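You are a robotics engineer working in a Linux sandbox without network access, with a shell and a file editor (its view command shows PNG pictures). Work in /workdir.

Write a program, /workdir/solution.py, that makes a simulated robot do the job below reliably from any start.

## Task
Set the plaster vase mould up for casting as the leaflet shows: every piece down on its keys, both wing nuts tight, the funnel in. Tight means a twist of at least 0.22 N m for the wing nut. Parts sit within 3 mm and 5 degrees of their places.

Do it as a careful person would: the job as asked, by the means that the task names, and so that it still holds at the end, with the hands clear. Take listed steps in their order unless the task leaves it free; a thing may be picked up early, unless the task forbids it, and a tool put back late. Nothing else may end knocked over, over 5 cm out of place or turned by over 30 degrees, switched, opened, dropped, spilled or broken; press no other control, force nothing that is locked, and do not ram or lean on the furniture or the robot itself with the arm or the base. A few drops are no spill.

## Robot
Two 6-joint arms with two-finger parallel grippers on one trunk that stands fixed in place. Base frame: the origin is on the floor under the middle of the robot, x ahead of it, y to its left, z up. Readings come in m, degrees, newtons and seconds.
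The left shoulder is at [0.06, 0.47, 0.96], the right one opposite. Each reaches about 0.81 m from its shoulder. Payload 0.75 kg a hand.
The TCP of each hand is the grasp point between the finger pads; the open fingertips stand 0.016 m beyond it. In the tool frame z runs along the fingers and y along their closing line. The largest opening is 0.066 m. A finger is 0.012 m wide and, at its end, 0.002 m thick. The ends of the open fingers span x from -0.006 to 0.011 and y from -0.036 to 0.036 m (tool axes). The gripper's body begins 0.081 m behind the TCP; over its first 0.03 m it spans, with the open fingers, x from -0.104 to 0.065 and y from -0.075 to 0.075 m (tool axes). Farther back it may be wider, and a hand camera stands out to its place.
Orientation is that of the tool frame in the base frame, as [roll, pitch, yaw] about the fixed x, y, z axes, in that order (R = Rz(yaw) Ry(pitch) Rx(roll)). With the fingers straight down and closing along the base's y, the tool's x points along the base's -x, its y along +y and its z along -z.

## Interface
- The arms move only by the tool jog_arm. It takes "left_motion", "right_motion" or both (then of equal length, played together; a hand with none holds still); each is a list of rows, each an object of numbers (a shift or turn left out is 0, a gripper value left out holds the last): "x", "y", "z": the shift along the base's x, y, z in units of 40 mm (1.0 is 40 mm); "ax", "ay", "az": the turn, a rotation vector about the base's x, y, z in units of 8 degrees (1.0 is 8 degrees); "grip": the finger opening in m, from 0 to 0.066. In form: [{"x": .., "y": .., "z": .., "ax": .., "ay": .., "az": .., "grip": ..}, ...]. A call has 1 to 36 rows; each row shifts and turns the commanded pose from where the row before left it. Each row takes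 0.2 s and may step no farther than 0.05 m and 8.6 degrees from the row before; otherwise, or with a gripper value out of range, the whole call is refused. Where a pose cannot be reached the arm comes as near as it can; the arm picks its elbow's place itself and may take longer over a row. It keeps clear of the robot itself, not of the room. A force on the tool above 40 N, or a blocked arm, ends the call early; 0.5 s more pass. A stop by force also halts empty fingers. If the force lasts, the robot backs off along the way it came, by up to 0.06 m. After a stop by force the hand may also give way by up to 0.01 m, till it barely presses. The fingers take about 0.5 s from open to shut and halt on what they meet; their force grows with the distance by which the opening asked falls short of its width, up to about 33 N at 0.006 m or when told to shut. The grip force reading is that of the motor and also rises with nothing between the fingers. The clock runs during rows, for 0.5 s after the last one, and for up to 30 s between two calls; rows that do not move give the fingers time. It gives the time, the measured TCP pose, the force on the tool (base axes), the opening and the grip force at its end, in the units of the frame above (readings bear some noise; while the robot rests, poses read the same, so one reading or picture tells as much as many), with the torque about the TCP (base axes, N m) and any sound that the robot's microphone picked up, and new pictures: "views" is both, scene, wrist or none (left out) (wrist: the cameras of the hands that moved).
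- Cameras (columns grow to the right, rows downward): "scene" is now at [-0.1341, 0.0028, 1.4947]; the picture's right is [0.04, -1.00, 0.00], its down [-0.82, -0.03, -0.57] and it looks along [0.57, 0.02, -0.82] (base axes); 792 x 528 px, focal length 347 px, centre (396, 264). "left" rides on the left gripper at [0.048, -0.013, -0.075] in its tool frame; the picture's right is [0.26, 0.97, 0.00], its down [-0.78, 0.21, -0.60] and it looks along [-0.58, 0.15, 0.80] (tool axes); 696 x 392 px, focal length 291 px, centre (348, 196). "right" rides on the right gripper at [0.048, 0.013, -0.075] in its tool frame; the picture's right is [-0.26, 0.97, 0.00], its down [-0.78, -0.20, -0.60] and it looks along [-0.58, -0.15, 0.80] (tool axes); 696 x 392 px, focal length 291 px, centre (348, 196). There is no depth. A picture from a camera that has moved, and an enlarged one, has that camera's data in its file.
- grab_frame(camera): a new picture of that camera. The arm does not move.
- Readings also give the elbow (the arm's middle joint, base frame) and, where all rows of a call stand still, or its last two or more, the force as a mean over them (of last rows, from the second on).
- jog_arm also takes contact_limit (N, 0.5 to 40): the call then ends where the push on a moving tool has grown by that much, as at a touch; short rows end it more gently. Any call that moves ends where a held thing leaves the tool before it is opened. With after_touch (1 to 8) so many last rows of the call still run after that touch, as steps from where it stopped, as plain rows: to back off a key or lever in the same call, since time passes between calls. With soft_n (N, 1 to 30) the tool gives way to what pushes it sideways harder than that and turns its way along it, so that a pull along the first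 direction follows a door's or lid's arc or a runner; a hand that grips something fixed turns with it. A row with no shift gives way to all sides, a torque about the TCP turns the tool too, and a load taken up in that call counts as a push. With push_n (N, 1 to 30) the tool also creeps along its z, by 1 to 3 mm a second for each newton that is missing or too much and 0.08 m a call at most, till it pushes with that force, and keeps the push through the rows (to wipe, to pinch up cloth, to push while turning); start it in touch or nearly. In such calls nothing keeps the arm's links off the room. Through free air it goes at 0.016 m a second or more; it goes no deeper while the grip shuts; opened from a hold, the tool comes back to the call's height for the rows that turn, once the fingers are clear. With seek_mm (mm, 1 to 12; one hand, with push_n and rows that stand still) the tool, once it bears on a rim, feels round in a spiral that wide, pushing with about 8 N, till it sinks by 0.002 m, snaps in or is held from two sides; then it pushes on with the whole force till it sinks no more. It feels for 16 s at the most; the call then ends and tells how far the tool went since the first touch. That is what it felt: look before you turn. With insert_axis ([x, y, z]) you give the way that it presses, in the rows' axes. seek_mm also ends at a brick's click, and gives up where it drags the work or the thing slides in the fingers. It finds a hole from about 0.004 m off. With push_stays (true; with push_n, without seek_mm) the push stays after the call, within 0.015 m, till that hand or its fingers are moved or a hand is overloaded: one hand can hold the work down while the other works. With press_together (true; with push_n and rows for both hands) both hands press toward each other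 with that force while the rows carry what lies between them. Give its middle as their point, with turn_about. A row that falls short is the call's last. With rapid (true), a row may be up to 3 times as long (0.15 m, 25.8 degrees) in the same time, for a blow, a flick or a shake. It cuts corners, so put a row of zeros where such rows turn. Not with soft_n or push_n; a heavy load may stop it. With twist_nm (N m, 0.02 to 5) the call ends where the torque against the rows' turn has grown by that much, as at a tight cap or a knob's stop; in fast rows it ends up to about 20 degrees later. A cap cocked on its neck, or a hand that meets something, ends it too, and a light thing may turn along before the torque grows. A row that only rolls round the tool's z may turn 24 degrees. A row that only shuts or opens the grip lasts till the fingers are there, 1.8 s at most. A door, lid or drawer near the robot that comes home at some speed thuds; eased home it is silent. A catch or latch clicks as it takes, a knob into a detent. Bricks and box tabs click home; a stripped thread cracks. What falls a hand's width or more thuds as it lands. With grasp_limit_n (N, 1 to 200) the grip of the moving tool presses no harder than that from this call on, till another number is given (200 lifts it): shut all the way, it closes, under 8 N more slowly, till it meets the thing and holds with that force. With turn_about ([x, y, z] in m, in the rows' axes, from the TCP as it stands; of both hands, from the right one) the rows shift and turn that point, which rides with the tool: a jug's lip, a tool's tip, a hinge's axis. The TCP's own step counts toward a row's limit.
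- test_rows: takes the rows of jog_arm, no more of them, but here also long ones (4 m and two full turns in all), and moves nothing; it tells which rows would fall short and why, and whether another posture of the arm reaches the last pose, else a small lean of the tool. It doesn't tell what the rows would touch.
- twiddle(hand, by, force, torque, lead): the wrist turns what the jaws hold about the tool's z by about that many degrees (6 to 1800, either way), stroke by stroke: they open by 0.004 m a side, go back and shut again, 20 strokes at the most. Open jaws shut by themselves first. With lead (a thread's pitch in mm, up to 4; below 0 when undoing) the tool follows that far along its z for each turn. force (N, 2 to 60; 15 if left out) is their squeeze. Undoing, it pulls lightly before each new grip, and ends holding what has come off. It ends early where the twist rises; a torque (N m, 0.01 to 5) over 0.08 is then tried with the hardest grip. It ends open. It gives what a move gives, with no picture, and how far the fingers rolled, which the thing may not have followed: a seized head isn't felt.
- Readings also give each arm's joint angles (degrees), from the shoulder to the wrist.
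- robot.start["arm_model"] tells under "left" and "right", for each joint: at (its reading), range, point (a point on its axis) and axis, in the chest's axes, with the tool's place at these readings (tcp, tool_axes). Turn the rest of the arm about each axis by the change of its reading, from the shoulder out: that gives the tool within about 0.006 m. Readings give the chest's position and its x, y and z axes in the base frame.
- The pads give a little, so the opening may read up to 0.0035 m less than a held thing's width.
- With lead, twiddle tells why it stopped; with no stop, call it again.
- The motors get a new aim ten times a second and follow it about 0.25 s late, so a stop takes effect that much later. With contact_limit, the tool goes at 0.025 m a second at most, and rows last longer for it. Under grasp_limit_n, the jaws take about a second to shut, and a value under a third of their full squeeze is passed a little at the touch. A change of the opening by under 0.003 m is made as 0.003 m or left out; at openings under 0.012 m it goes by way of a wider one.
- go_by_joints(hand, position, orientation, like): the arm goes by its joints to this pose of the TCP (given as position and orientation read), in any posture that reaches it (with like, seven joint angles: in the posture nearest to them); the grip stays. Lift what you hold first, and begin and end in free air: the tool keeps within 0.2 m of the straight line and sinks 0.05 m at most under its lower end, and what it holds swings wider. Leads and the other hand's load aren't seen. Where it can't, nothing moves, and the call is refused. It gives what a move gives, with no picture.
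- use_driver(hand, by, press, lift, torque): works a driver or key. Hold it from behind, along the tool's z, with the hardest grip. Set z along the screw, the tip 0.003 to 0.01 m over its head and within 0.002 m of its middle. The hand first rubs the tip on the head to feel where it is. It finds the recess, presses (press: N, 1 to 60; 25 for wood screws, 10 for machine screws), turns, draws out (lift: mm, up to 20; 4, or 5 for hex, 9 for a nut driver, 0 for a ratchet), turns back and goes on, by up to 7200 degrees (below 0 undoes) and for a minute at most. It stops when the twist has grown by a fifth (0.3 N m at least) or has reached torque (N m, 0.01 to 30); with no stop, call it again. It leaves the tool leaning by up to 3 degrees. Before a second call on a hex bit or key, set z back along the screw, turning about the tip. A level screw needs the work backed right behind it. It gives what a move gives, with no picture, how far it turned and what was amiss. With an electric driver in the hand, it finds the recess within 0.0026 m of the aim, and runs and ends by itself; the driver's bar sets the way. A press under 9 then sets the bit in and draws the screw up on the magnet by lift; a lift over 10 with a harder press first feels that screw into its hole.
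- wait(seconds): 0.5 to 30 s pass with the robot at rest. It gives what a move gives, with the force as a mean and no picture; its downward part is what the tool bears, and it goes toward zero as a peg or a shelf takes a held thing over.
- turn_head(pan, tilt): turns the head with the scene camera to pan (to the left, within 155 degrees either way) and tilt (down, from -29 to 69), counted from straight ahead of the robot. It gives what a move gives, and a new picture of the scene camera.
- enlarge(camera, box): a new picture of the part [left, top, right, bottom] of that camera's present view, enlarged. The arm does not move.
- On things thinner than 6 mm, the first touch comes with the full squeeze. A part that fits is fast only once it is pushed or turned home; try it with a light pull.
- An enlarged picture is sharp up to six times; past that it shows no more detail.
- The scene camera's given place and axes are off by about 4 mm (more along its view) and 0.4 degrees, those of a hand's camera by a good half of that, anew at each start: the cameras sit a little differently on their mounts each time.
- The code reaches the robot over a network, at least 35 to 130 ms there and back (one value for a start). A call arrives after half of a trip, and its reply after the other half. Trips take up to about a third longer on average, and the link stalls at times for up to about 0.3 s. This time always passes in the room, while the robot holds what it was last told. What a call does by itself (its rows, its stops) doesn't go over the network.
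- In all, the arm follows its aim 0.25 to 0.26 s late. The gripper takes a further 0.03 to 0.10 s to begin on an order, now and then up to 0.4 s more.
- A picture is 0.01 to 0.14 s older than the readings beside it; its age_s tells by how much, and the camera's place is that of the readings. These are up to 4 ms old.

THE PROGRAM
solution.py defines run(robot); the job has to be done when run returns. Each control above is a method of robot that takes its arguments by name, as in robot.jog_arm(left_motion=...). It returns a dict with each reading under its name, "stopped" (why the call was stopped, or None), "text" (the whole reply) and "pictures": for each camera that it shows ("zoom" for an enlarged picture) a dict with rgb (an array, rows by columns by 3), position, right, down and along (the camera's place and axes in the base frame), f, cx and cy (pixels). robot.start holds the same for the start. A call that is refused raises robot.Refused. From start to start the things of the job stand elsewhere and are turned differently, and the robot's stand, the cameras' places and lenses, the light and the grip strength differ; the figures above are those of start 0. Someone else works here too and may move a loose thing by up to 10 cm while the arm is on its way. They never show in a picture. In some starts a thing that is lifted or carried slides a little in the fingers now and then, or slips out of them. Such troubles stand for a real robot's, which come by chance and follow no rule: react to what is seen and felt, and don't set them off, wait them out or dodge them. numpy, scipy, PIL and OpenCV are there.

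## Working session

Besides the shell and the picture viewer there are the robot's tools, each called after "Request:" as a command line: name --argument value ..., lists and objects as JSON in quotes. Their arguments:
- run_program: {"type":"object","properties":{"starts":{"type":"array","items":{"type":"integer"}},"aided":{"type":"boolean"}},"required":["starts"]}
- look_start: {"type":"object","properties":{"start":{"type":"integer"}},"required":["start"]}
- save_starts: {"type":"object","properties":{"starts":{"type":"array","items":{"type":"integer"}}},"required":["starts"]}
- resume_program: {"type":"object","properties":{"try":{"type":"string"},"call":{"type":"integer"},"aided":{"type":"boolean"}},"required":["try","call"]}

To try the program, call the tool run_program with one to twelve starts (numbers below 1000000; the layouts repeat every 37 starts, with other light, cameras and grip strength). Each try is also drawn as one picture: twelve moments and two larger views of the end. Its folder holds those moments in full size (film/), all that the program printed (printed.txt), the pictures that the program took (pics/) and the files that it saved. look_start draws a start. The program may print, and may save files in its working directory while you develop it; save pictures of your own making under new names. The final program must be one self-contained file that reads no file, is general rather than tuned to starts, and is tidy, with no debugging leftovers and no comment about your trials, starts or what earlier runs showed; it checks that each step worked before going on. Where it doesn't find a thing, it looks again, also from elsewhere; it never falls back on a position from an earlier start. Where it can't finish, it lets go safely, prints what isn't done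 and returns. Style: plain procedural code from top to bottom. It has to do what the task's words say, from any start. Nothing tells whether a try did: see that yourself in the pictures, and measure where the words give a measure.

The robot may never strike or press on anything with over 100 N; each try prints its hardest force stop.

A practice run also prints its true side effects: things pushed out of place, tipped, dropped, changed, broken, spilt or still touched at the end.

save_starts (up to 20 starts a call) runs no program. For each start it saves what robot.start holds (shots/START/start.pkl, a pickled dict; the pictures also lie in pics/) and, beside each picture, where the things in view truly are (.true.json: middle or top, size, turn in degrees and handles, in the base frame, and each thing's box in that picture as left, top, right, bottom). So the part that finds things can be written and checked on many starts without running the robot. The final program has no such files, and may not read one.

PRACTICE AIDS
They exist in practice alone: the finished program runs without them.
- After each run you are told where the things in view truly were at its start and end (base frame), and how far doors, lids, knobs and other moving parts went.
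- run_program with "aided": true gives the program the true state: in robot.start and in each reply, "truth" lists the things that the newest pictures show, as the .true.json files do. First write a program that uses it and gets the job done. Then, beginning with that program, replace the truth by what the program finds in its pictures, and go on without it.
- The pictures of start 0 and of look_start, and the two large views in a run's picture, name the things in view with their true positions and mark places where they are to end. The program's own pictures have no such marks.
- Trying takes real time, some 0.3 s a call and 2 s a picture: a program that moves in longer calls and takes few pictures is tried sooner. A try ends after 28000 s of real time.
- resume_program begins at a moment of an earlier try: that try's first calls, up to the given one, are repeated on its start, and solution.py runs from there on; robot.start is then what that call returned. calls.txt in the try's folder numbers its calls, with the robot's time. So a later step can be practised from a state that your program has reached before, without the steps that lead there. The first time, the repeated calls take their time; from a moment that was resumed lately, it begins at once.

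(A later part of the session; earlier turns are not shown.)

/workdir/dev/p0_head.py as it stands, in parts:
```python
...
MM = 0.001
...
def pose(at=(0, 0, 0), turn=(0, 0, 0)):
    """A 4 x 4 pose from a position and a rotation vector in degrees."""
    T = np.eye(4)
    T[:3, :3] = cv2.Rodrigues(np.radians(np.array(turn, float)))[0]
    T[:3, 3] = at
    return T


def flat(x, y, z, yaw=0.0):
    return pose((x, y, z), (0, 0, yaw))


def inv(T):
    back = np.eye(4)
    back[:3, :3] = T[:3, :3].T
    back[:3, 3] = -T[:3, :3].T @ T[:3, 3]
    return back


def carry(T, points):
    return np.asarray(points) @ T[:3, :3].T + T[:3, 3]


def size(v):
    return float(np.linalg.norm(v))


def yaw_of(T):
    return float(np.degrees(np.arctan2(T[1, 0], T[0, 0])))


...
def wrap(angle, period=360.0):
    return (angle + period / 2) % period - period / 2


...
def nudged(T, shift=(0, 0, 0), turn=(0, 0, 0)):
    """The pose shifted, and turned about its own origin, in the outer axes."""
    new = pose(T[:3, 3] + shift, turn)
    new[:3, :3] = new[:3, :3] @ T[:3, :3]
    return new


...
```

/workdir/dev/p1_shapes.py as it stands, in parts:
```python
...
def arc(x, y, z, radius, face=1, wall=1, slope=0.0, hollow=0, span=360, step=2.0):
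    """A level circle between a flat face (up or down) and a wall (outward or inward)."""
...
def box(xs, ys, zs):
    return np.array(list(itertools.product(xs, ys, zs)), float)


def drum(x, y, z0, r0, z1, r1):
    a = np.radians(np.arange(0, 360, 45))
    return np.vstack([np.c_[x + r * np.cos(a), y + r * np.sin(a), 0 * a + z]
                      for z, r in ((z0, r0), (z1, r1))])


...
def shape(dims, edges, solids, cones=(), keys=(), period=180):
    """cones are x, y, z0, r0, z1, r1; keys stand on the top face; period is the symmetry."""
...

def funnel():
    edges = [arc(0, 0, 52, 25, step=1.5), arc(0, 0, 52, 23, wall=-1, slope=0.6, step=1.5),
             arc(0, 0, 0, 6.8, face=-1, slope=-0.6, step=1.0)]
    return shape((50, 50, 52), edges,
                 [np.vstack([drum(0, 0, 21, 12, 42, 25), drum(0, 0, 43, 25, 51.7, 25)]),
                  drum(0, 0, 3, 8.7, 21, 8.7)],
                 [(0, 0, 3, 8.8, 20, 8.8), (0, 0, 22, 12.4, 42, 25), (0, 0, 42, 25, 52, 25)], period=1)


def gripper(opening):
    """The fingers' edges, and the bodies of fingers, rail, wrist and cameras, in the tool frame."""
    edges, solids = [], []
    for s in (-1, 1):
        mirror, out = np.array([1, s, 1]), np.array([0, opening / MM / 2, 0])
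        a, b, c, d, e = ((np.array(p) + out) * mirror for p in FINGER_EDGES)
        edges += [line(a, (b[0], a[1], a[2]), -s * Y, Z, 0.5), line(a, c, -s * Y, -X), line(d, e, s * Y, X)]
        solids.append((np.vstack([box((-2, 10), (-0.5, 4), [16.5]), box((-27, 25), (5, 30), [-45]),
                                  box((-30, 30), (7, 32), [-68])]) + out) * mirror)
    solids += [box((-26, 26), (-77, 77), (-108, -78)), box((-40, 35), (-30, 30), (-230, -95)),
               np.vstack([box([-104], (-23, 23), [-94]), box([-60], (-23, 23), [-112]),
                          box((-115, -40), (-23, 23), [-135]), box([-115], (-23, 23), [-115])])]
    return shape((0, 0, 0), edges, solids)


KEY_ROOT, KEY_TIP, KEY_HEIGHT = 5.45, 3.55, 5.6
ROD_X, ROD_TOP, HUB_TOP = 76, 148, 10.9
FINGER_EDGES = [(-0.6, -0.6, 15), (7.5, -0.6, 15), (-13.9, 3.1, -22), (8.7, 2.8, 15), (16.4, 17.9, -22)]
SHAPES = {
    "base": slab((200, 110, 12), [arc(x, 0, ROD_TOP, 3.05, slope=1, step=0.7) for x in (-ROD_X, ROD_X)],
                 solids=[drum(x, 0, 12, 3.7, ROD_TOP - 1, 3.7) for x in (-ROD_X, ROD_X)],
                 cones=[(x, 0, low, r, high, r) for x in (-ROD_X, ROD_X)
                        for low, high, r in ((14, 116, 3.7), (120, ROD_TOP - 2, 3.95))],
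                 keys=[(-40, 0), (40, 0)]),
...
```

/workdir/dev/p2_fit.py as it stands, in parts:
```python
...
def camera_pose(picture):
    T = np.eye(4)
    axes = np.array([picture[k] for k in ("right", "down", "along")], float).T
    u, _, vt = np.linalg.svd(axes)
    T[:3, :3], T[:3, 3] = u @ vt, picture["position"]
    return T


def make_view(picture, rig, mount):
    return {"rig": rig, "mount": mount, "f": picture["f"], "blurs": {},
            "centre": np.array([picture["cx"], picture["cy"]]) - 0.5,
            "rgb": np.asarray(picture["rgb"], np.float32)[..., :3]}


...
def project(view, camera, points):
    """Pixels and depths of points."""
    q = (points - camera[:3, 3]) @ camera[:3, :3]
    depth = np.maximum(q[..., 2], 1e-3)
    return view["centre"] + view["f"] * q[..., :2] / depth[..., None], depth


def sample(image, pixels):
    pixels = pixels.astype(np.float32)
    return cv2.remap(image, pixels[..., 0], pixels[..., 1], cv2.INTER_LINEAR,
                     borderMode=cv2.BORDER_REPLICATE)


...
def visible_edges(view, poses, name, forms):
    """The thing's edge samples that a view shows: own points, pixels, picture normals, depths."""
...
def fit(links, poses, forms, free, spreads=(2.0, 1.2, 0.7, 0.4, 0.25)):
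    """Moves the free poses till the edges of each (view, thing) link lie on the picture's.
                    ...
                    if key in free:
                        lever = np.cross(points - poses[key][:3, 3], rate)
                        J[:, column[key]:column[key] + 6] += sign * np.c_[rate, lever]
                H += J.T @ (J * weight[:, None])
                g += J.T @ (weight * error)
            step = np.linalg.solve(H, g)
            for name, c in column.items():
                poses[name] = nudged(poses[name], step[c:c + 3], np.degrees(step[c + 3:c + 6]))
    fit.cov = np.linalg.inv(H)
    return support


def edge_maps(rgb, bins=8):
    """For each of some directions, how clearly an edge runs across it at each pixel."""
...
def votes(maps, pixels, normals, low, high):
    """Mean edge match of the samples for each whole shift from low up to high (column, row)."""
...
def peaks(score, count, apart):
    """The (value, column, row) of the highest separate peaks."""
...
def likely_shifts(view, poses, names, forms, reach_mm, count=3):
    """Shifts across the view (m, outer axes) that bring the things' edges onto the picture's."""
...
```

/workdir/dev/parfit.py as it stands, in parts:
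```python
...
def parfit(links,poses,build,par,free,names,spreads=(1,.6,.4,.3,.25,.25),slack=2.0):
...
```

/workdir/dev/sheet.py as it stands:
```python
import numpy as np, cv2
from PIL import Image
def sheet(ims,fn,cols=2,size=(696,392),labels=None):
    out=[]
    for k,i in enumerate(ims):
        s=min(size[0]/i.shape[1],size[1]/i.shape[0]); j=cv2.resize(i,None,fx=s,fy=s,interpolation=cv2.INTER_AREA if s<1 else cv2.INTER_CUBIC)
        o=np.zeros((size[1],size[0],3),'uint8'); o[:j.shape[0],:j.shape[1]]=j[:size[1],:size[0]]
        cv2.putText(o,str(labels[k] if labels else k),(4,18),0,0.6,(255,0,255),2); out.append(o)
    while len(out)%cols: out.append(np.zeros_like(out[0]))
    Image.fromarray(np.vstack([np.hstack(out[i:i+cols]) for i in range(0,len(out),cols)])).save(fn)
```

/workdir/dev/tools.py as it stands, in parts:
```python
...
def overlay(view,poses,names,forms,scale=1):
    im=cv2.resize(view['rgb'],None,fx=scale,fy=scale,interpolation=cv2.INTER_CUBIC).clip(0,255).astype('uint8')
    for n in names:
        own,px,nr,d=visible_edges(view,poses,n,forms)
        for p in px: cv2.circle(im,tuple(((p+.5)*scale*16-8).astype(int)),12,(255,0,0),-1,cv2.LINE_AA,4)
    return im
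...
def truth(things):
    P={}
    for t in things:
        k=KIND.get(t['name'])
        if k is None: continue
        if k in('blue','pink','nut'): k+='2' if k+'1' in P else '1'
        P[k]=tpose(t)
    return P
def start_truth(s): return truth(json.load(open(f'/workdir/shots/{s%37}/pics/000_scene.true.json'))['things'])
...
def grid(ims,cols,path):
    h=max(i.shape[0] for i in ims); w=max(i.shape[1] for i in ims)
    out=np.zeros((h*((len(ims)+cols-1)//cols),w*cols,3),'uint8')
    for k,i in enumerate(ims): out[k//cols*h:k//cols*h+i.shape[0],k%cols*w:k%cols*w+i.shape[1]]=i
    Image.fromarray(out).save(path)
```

View /tmp/v.png

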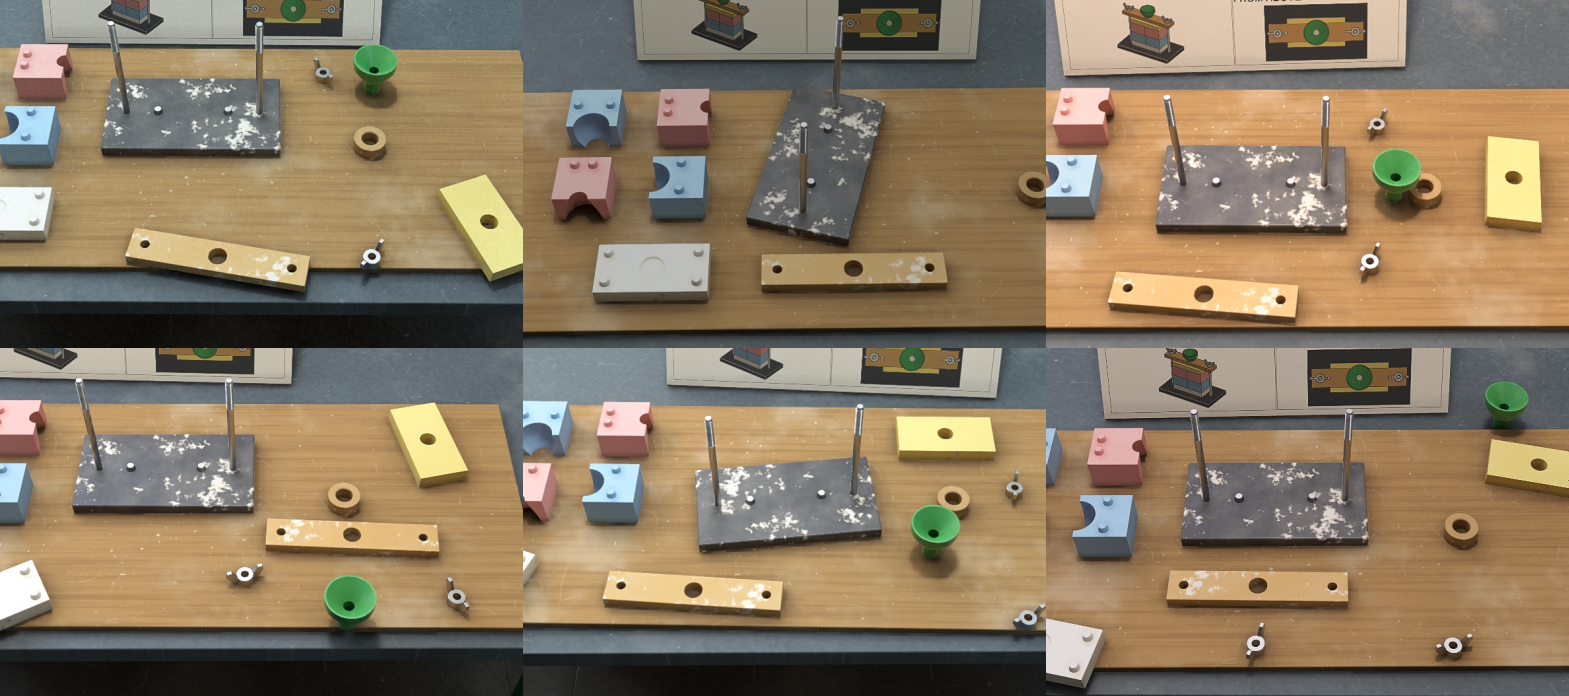

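```bash
cd /workdir; cat > /tmp/col.py <<'E'
exec(open('/workdir/dev/tools.py').read())
R={}
for s in range(12):
    S=pickle.load(open(f'/workdir/runs/006_start{s}/survey.pkl','rb')); P=truth(S['things']); P['head']=camera_pose(S['full'])
    forms={n:SHAPES[n.rstrip('12')] for n in P if n!='head'}
    views=[make_view(t,'head',np.eye(4)) for t in S['tiles']]
    for n in forms:
        if n=='board': continue
        v=views[int(np.argmin([abs(P[n][1,3]-y) for y in(.28,0,-.28)]))]
        for sh in likely_shifts(v,P,[n],forms,15,1): 
            sh=sh-sh[2]*(P[n][:3,3]-P['head'][:3,3])/(P[n][2,3]-P['head'][2,3]); P[n]=nudged(P[n],sh)
        sup=fit([(v,n)],P,forms,{n:(P[n],(5,5,3,.3,.3,5))},(1.5,1,.6))
        d=forms[n]['dims']; pts=box(np.linspace(-.4,.4,7)*d[0],np.linspace(-.4,.4,5)*d[1],[d[2]])
        if 'nut' in n: pts=drum(0,0,10.9,6.5,10.9,6.6)*MM
        if 'funnel' in n: pts=drum(0,0,52,15,52,20)*MM
        c=np.median(sample(v['rgb'],project(v,P['head'],carry(P[n],pts))[0][None])[0],axis=0)
        R.setdefault(n.rstrip('12'),[]).append((c,sup[0]))
        if n=='nut1' and s in(0,3,5,7) or n=='funnel' and s in(0,3,5,7):
            px=project(v,P['head'],carry(P[n],[[0,0,d[2]/2]]))[0][0].astype(int); im=overlay(v,P,[n],forms,4)
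            R.setdefault('ims',[]).append(im[max(0,4*px[1]-190):4*px[1]+190,max(0,4*px[0]-190):4*px[0]+190])
grid(R.pop('ims'),4,'/tmp/v.png')
for k,L in R.items():
    hsv=cv2.cvtColor(np.array([[c for c,_ in L]],np.float32)/255,cv2.COLOR_RGB2HSV)[0]
    print(k,'H',np.sort(hsv[:,0]).round()[[0,1,len(L)//2,-2,-1]],'S',np.sort(hsv[:,1]).round(2)[[0,len(L)//2,-1]],'V',np.sort(hsv[:,2]).round(2)[[0,len(L)//2,-1]],'sup',np.sort([s[0] for _,s in L]).round(2)[[0,1,len(L)//2,-1]])
E
python3 /tmp/col.py
```

```text
base H [ 12.  30. 234. 343. 347.] S [0.02 0.05 0.09] V [0.36 0.52 0.55] sup [0.89 0.89 0.94 0.96]
foot H [ 16.  37.  56. 184. 240.] S [0.   0.02 0.04] V [0.74 1.   1.  ] sup [0.86 0.91 0.92 0.96]
blue H [195. 195. 201. 208. 209.] S [0.13 0.2  0.29] V [0.73 0.98 1.  ] sup [0.94 0.94 0.97 0.98]
pink H [  2.   2.   7. 355. 356.] S [0.1  0.17 0.23] V [0.74 1.   1.  ] sup [0.94 0.94 0.96 0.98]
top H [47. 51. 53. 55. 57.] S [0.32 0.35 0.42] V [0.73 1.   1.  ] sup [0.93 0.94 0.99 1.  ]
bar H [34. 34. 37. 39. 41.] S [0.36 0.4  0.43] V [0.68 0.95 1.  ] sup [0.87 0.89 0.94 0.99]
funnel H [118. 122. 126. 129. 132.] S [0.48 0.51 0.55] V [0.43 0.6  0.63] sup [0.71 0.74 0.82 0.99]
nut H [  0.  18.  76. 349. 358.] S [0.   0.04 0.1 ] V [0.44 0.76 1.  ] sup [0.86 0.9  0.93 0.98]
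```

View /tmp/v.png

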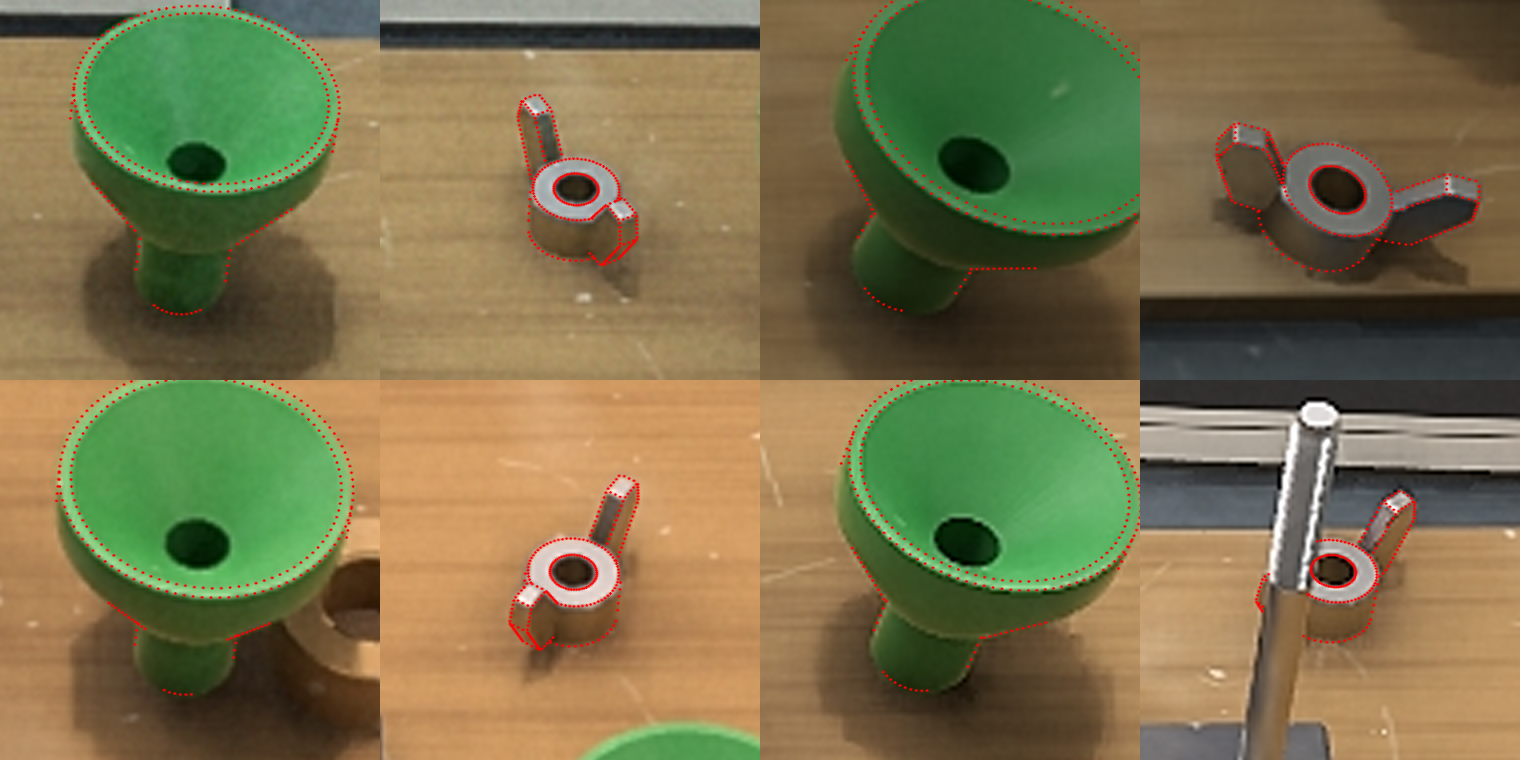

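```bash
cd /workdir; cat dev/parfit.py; cat > /tmp/f.py <<'E'
exec(open('/workdir/dev/tools.py').read())
L=pickle.load(open('/workdir/runs/005_start0/log.pkl','rb')); pics=[l for l in L if l[0]=='pic']
grid([pics[k][2]['rgb'] for k in(9,10,11,7)],2,'/tmp/v.png')
E
python3 /tmp/f.py
```

```text
from scipy.spatial import cKDTree
def parfit(links,poses,build,par,free,names,spreads=(1,.6,.4,.3,.25,.25),slack=2.0):
    par0=dict(par); col={n:6*k for k,n in enumerate(free)}; N=6*len(free)
    for sp in spreads:
        forms=build(par); alt=[build({**par,n:par[n]+.01}) for n in names]
        H=np.zeros((N+len(names),)*2); g=np.zeros(len(H)); errs=[]
        for name,(e,sl) in free.items():
            s,t=gap(e,poses[name]); w=1/np.r_[np.array(sl[:3])*MM,np.radians(sl[3:])]**2; i=np.arange(6)+col[name]; H[i,i]+=w; g[i]+=w*np.r_[s,np.radians(t)]
        for k,n in enumerate(names): H[N+k,N+k]+=1/slack**2; g[N+k]+=(par0[n]-par[n])/slack**2
        for view,name in links:
            own,px,nr,d=visible_edges(view,poses,name,forms)
            if len(own)<4: continue
            spread=np.maximum(sp*MM*view['f']/d,.8); off,st=edges_across(view,px,nr,spread)
            pull=st*np.exp(-.5*(off/spread[:,None])**2); tot=pull.sum(1); err=(pull*off).sum(1)/(tot+1e-9); w=tot/(tot+.2)/(1+spread**2)
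            errs.append((err*d/view['f']/MM)[tot>.3])
            cam=poses[view['rig']]@view['mount']; pts=carry(poses[name],own)
            rate=np.c_[nr*view['f'],-np.sum(nr*(px-view['centre']),1)]/d[:,None]@cam[:3,:3].T
            J=np.zeros((len(own),len(g)))
            for key,sg in((name,1),(view['rig'],-1)):
                if key in free: J[:,col[key]:col[key]+6]+=sg*np.c_[rate,np.cross(pts-poses[key][:3,3],rate)]
            eye=carry(inv(poses[name]),cam[:3,3])
            for k,a in enumerate(alt):
                o2=outline(a[name],eye)[0]; dd,ii=cKDTree(o2).query(own); dp=(o2[ii]-own)*(dd<3e-5)[:,None]
                J[:,N+k]=np.sum((dp@poses[name][:3,:3].T)*rate,1)/.01
            H+=J.T@(J*w[:,None]); g+=J.T@(w*err)
        x=np.linalg.solve(H,g)
        for n,c in col.items(): poses[n]=nudged(poses[n],x[c:c+3],np.degrees(x[c+3:c+6]))
        for k,n in enumerate(names): par[n]+=x[N+k]
    sd=np.sqrt(np.diag(np.linalg.inv(H)))[N:]
    print('rms mm',np.concatenate(errs).std().round(3),' '.join(f'{n}={par[n]:.2f}({s:.2f})' for n,s in zip(names,sd)))
    return par
```

View /tmp/v.png

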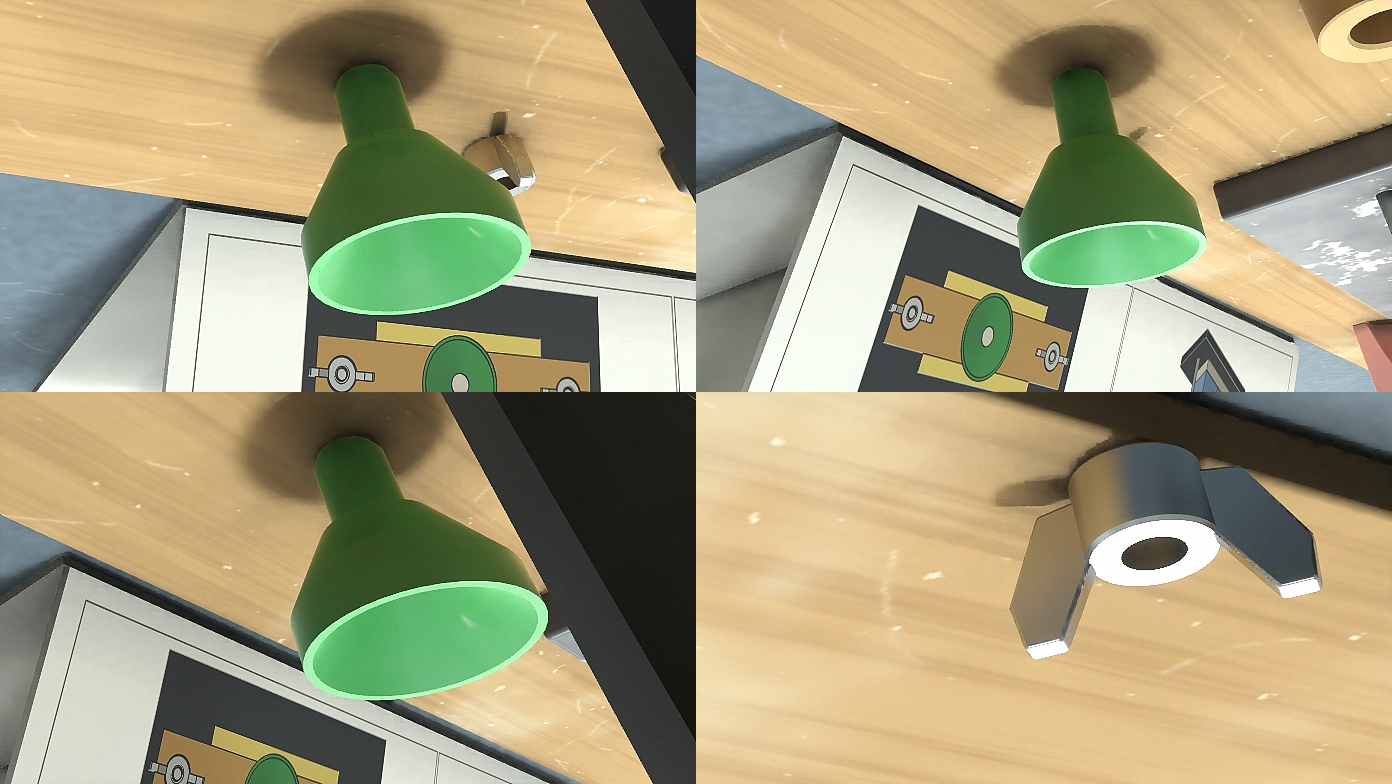

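```bash
cd /workdir; cat > /tmp/f.py <<'E'
exec(open('/workdir/dev/tools.py').read()); exec(open('/workdir/dev/parfit.py').read())
L=pickle.load(open('/workdir/runs/005_start0/log.pkl','rb')); pics=[l for l in L if l[0]=='pic']
def build(p):
    g=SimpleNamespace(**p)
    edges=[arc(0,0,52,g.R,step=1.5),arc(0,0,52,g.ri,wall=-1,slope=0.6,step=1.5),arc(0,0,0,g.r0,face=-1,slope=-0.6,step=1.0),arc(0,0,g.zs,g.rs,face=-1,slope=-0.6,step=1.0)]
    return {'funnel':shape((50,50,52),edges,[np.vstack([drum(0,0,g.zs,g.rs,g.zb,g.R),drum(0,0,43,g.R,51.7,g.R)]),drum(0,0,3,8.6,g.zs,8.6)],[(0,0,3,g.rp,g.zs,g.rp),(0,0,g.zs,g.rs,g.zb,g.R),(0,0,g.zb,g.R,52,g.R)],period=1)}
par=dict(R=25,ri=23,r0=6.8,zs=21,rs=12,zb=42,rp=8.8)
P={'funnel':flat(.578,-.129,.76)}; links=[]; free={}
for k in(9,10,11):
    P[k]=camera_pose(pics[k][2]); v=make_view(pics[k][2],k,np.eye(4)); forms=build(par); best=None
    for sh in likely_shifts(v,P,['funnel'],forms,25,3):
        Q=dict(P); Q[k]=nudged(P[k],-sh); s=fit([(v,'funnel')],Q,forms,{k:(Q[k],(10,10,10,4,4,4))},(3,2,1.2,.7,.4))
        if best is None or s[0][0]>best[0]: best=(s[0][0],Q[k])
    P[k]=best[1]; print(best[0]); links.append((v,'funnel')); free[k]=(P[k],(10,10,10,4,4,4))
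for _ in range(2): par=parfit(links,P,build,par,free,['ri','r0','zs','rs','zb','rp'])
grid([overlay(v,P,['funnel'],build(par))[:,200:620] for v,_ in links],3,'/tmp/v.png')
E
python3 /tmp/f.py
```

```text
0.916955017301038
0.9084745762711864
0.916955017301038
rms mm 0.049 ri=22.94(0.04) r0=7.27(0.15) zs=23.79(0.16) rs=13.27(0.18) zb=41.98(0.17) rp=8.56(0.06)
rms mm 0.049 ri=22.94(0.04) r0=7.27(0.15) zs=23.82(0.16) rs=13.31(0.17) zb=42.00(0.17) rp=8.56(0.06)
```

View /tmp/v.png

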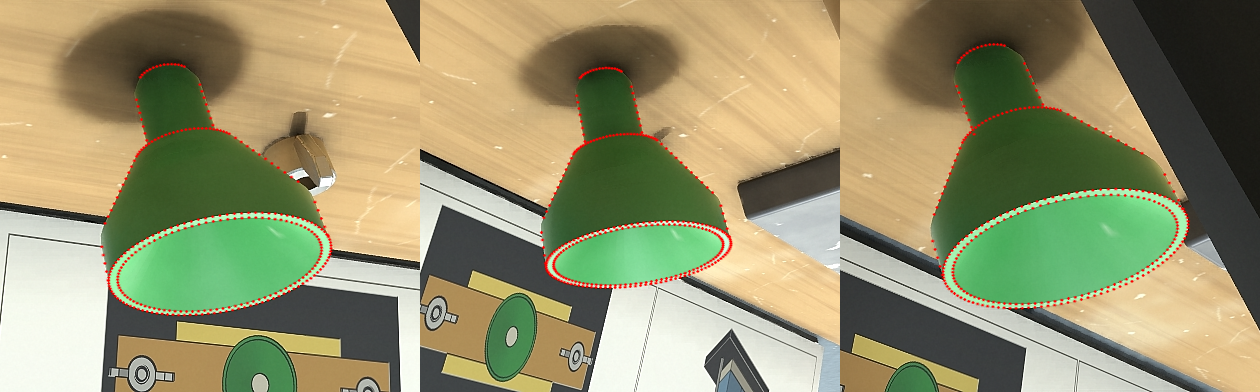

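```bash
cd /workdir/dev; python3 - <<'E'
s=open('p1_shapes.py').read()
a=s.index('def funnel():'); b=s.index('def gripper(')
s=s[:a]+'''def funnel():
    edges = [arc(0, 0, 52, 25, step=1.5), arc(0, 0, 52, 23, wall=-1, slope=0.6, step=1.5),
             arc(0, 0, 0, 7.2, face=-1, slope=-0.6, step=1.0), arc(0, 0, SPOUT, 13.3, face=-1, slope=-0.6)]
    return shape((50, 50, 52), edges,
                 [np.vstack([drum(0, 0, SPOUT, 13.3, 42, 25), drum(0, 0, 43, 25, 51.7, 25)]),
                  drum(0, 0, 3, 8.5, SPOUT, 8.5)],
                 [(0, 0, 3, 8.55, SPOUT, 8.55), (0, 0, SPOUT, 13.3, 42, 25), (0, 0, 42, 25, 52, 25)], period=1)


'''+s[b:]
s=s.replace("ROD_X, ROD_TOP, HUB_TOP = 76, 148, 10.9","ROD_X, ROD_TOP, HUB_TOP, SPOUT = 76, 148, 10.9, 24")
s+='''PARTS = ["foot", "blue1", "blue2", "pink1", "pink2", "top", "bar", "nut1", "nut2", "funnel"]
FORMS = {name: SHAPES[name.rstrip("12")] for name in PARTS + ["base", "board"]}
TABLE, BOARD = 0.75, 0.76
'''
open('p1_shapes.py','w').write(s)
s=open('p2_fit.py').read()
s=s.replace("    fit.cov = np.linalg.inv(H)\n","")
open('p2_fit.py','w').write(s)
E
cat > p4_find.py <<'E'


# ---------------------------------------------------------------- finding things

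LEVEL = (6, 6, 0.2, 0.1, 0.1, 6)  # the slack of a thing that stands on a level top


def overhead(view, poses, centre, extent, cell):
    """A patch of the table as the same camera would show it if it looked straight down."""
    camera = poses[view["rig"]] @ view["mount"]
    down = pose(camera[:3, 3])
    down[:3, :3] = np.array([-Y, -X, -Z]).T
    columns, rows = np.meshgrid(np.arange(int(extent[1] / cell)), np.arange(int(extent[0] / cell)))
    corner = np.array(centre) + np.array(extent) / 2
    points = np.dstack([corner[0] - cell * rows, corner[1] - cell * columns, 0 * rows + BOARD])
    coarse = cell * view["f"] / size(np.r_[centre, BOARD] - camera[:3, 3])
    rgb = sample(cv2.GaussianBlur(view["rgb"], (0, 0), 0.4 * coarse), project(view, camera, points)[0])
    return {"rig": view["rig"], "mount": inv(poses[view["rig"]]) @ down, "maps": edge_maps(rgb), "rgb": rgb,
            "f": (camera[2, 3] - BOARD) / cell, "centre": (corner - camera[:2, 3])[::-1] / cell,
            "middle": np.array(centre), "cell": cell}


def likely_poses(patch, poses, name, count):
    """The best (score, pose) guesses for a thing that stands anywhere in an overhead patch."""
    form, (rows, columns) = FORMS[name], patch["rgb"].shape[:2]
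    floor = TABLE if name == "board" else BOARD
    level = min(form["dims"][2], 0.012) if name in ("base", "board") else form["dims"][2]
    maps = np.array([cv2.GaussianBlur(m, (0, 0), 1.0) for m in patch["maps"]])
    step = np.degrees(3 * patch["cell"] / (form["dims"][0] / 2))
    yaws = np.linspace(0, form["period"], int(form["period"] / step) + 2)[:-1]
    low, high, scores = (-(columns // 2), -(rows // 2)), (columns // 2, rows // 2), []
    for yaw in yaws:
        trial = {patch["rig"]: poses[patch["rig"]], name: flat(*patch["middle"], floor, yaw)}
        own, pixels, normals, _ = visible_edges(patch, trial, name, FORMS)
        near = np.flatnonzero(np.abs(own[:, 2] - level) < 0.021)
        near = near[np.linspace(0, len(near) - 1, min(len(near), 90)).astype(int)]
        scores.append(votes(maps, pixels[near], normals[near], low, high))
    height = (poses[patch["rig"]] @ patch["mount"])[2, 3] - floor - level
    return [(value, flat(*(patch["middle"] - (np.array([v, u]) + low[::-1]) * height / patch["f"]), floor,
                         yaws[np.argmax([score[v, u] for score in scores])]))
            for value, u, v in peaks(np.max(scores, axis=0), count, 5)]


def footprint(name, T, margin=0.0):
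    length, width = FORMS[name]["dims"][:2] + 2 * margin
    return tuple(T[:2, 3] / MM), (length / MM, width / MM), yaw_of(T)


def overlap(one, two):
    return cv2.rotatedRectangleIntersection(one, two)[0] != cv2.INTERSECT_NONE


def over_board(board, point, margin=0.0):
    return bool(np.all(np.abs(carry(inv(board), point)[:2]) < FORMS["board"]["dims"][:2] / 2 - margin))


def check_guess(view, poses, name, guess):
    """Fits a thing from a guess; gives the share of its edges that the view bears out, and its pose."""
    trial, eye = poses | {name: guess}, (poses[view["rig"]] @ view["mount"])[:3, 3]
    (share, count), = fit([(view, name)], trial, FORMS, {name: (guess, LEVEL)}, (2.5, 1.5, 0.9, 0.6))
    middle = carry(trial[name], FORMS[name]["dims"] * Z / 2)
    if name != "board" and guess[2, 3] > TABLE + 0.005 and not over_board(poses["board"], middle, -0.002):
        lower = nudged(trial[name], (middle - eye) * (TABLE - guess[2, 3]) / (middle - eye)[2])
        return check_guess(view, poses, name, lower)
    return (share if count >= 25 else 0.0), trial[name]


def search(views, poses, name, log=None):
    """Looks for a thing in (view, patch) pairs, where no other is known to stand; gives its pose or None."""
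    guesses = [(value, T, view) for view, patch in views for value, T in likely_poses(patch, poses, name, 6)]
    taken = [footprint(other, poses[other], -0.007) for other in poses if other in FORMS and other != "board"]
    guesses = [guess for guess in sorted(guesses, key=lambda guess: -guess[0])
               if not any(overlap(footprint(name, guess[1], -0.005), place) for place in taken)]
    checks = [check_guess(view, poses, name, T) for _, T, view in guesses[:6]]
    if log is not None: log+=[(g[0],)+c for g,c in zip(guesses,checks)]
    share, T = max(checks, key=lambda check: check[0], default=(0.0, None))
    return T if share > 0.7 else None
E
cat > /tmp/sv.py <<'E'
exec(open('/workdir/dev/tools.py').read())
for s in range(12):
    S=pickle.load(open(f'/workdir/runs/006_start{s}/survey.pkl','rb')); G=start_truth(s); P={'head':camera_pose(S['full'])}
    t0=time.time(); full=make_view(S['full'],'head',np.eye(4)); tiles=[make_view(t,'head',np.eye(4)) for t in S['tiles']]
    log=[]; P['board']=search([(full,overhead(full,P,(.47,0),(1.,1.3),.005))],P,'board',log)
    out=[f"board {log[0][0]:.2f} {log[0][1]:.2f}/{log[1][1]:.2f} {wrap(yaw_of(P['board'])-yaw_of(G['board'])):.0f}"]
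    big=[(v,overhead(v,P,(.48,y),(.5,.5),.0018)) for v,y in zip(tiles,(.28,0,-.28))]
    fine=[(v,overhead(v,P,(.48,y),(.5,.5),.001)) for v,y in zip(tiles,(.28,0,-.28))]
    for n in ['base']+PARTS[:7]+['funnel','nut1','nut2']:
        log=[]; T=search(fine if 'nut' in n else big,P,n,log)
        same=[G[m] for m in G if m.rstrip('12')==n.rstrip('12')]
        ok=lambda T:any(size(T[:3,3]-g[:3,3])<.015 and (n=='funnel' or abs(wrap(yaw_of(T)-yaw_of(g),FORMS[n]['period']))<6) for g in same)
        good=[l for l in log if ok(l[2])] or [(0,0)]; bad=[l for l in log if not ok(l[2])] or [(0,0)]
        out.append(f"{n[:2]}{'' if T is not None and ok(T) else '!!'} {100*good[0][0]:.0f}/{100*bad[0][0]:.0f},{100*max(l[1] for l in good):.0f}/{100*max(l[1] for l in bad):.0f}")
        if T is not None: P[n]=T
    print(s,' '.join(out),f'{time.time()-t0:.0f}s')
E
python3 /tmp/sv.py
```

```text
0 board 0.71 0.81/0.81 -0 ba 58/39,90/43 fo 57/49,92/66 bl 59/39,97/68 bl 59/39,95/68 pi 56/41,98/48 pi 56/41,95/48 to 69/34,99/50 ba 62/38,98/60 fu 73/50,81/41 nu 48/41,92/65 nu 46/35,91/54 7s
1 board 0.65 0.80/0.57 1 ba 61/44,87/64 fo 52/48,94/64 bl 61/41,96/69 bl 61/41,95/69 pi 56/46,93/57 pi 56/46,92/57 to 71/39,100/62 ba 69/40,99/63 fu 73/51,88/52 nu 53/46,91/65 nu 53/35,90/60 6s
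2 board 0.74 0.86/0.59 0 ba 61/44,91/62 fo 63/48,91/69 bl 60/44,97/66 bl 60/44,94/66 pi 56/49,93/53 pi 51/49,93/53 to 76/41,99/60 ba 73/49,89/45 fu 80/51,77/56 nu 50/35,95/53 nu 50/35,94/58 6s
3 board 0.72 0.99/0.75 1 ba 56/38,93/30 fo 53/50,90/64 bl 59/37,95/64 bl 59/37,94/67 pi 53/42,97/56 pi 53/42,93/56 to 68/38,100/46 ba 69/44,100/53 fu!! 70/39,69/43 nu 42/31,97/63 nu 40/31,96/63 6s
4 board 0.76 0.85/0.62 0 ba 60/41,90/44 fo 58/45,91/65 bl 60/38,97/68 bl 60/38,97/68 pi 55/37,98/51 pi 55/37,94/51 to 69/0,99/0 ba 74/47,87/56 fu 81/41,99/40 nu 55/36,96/52 nu 48/36,95/56 6s
5 board 0.77 0.97/0.71 0 ba 64/47,94/41 fo 58/48,91/64 bl 59/38,97/65 bl 59/38,97/65 pi 55/41,95/47 pi 52/41,91/47 to 67/41,97/63 ba 66/44,97/49 fu 80/44,82/52 nu 53/37,96/58 nu 52/37,91/65 6s
6 board 0.74 0.87/0.63 -0 ba 59/40,98/43 fo 51/48,93/63 bl 59/41,97/68 bl 59/41,94/68 pi 55/46,98/51 pi 55/46,95/51 to 69/40,99/54 ba 71/44,91/57 fu 81/39,87/39 nu 55/35,95/51 nu 55/35,90/51 6s
7 board 0.77 0.96/0.71 1 ba 60/45,94/44 fo 58/53,92/65 bl 60/39,98/68 bl 60/39,97/69 pi 56/42,97/54 pi 56/42,96/54 to 73/34,100/63 ba 64/43,96/60 fu 79/51,72/52 nu 47/50,94/82 nu!! 0/50,0/82 6s
8 board 0.71 0.89/0.62 -0 ba 58/40,84/39 fo 54/47,87/58 bl 59/39,96/64 bl 59/39,95/64 pi 57/40,92/48 pi 57/40,91/48 to 67/40,93/57 ba 67/44,85/52 fu 78/48,82/51 nu 48/35,95/64 nu 47/35,92/64 6s
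9 board 0.72 0.85/0.68 1 ba 63/44,87/45 fo 52/48,90/56 bl 60/40,97/65 bl 58/40,96/68 pi 56/40,94/50 pi 46/40,93/53 to 67/42,99/65 ba 62/36,96/45 fu 76/42,82/49 nu 46/34,95/65 nu 46/34,93/65 6s
10 board 0.76 0.84/0.60 0 ba 59/40,98/42 fo 53/48,96/70 bl 58/38,98/62 bl 58/38,97/63 pi 54/38,98/47 pi 54/38,96/47 to 67/36,100/51 ba 71/43,100/64 fu 70/42,77/46 nu 51/33,95/47 nu 51/33,93/62 5s
11 board 0.72 0.86/0.63 -1 ba 62/40,89/42 fo 59/49,92/71 bl 59/39,97/68 bl 59/39,97/68 pi 55/40,98/52 pi 55/40,94/52 to 73/33,100/52 ba 71/49,93/54 fu 79/43,75/45 nu 46/26,94/74 nu 46/26,91/74 6s
```

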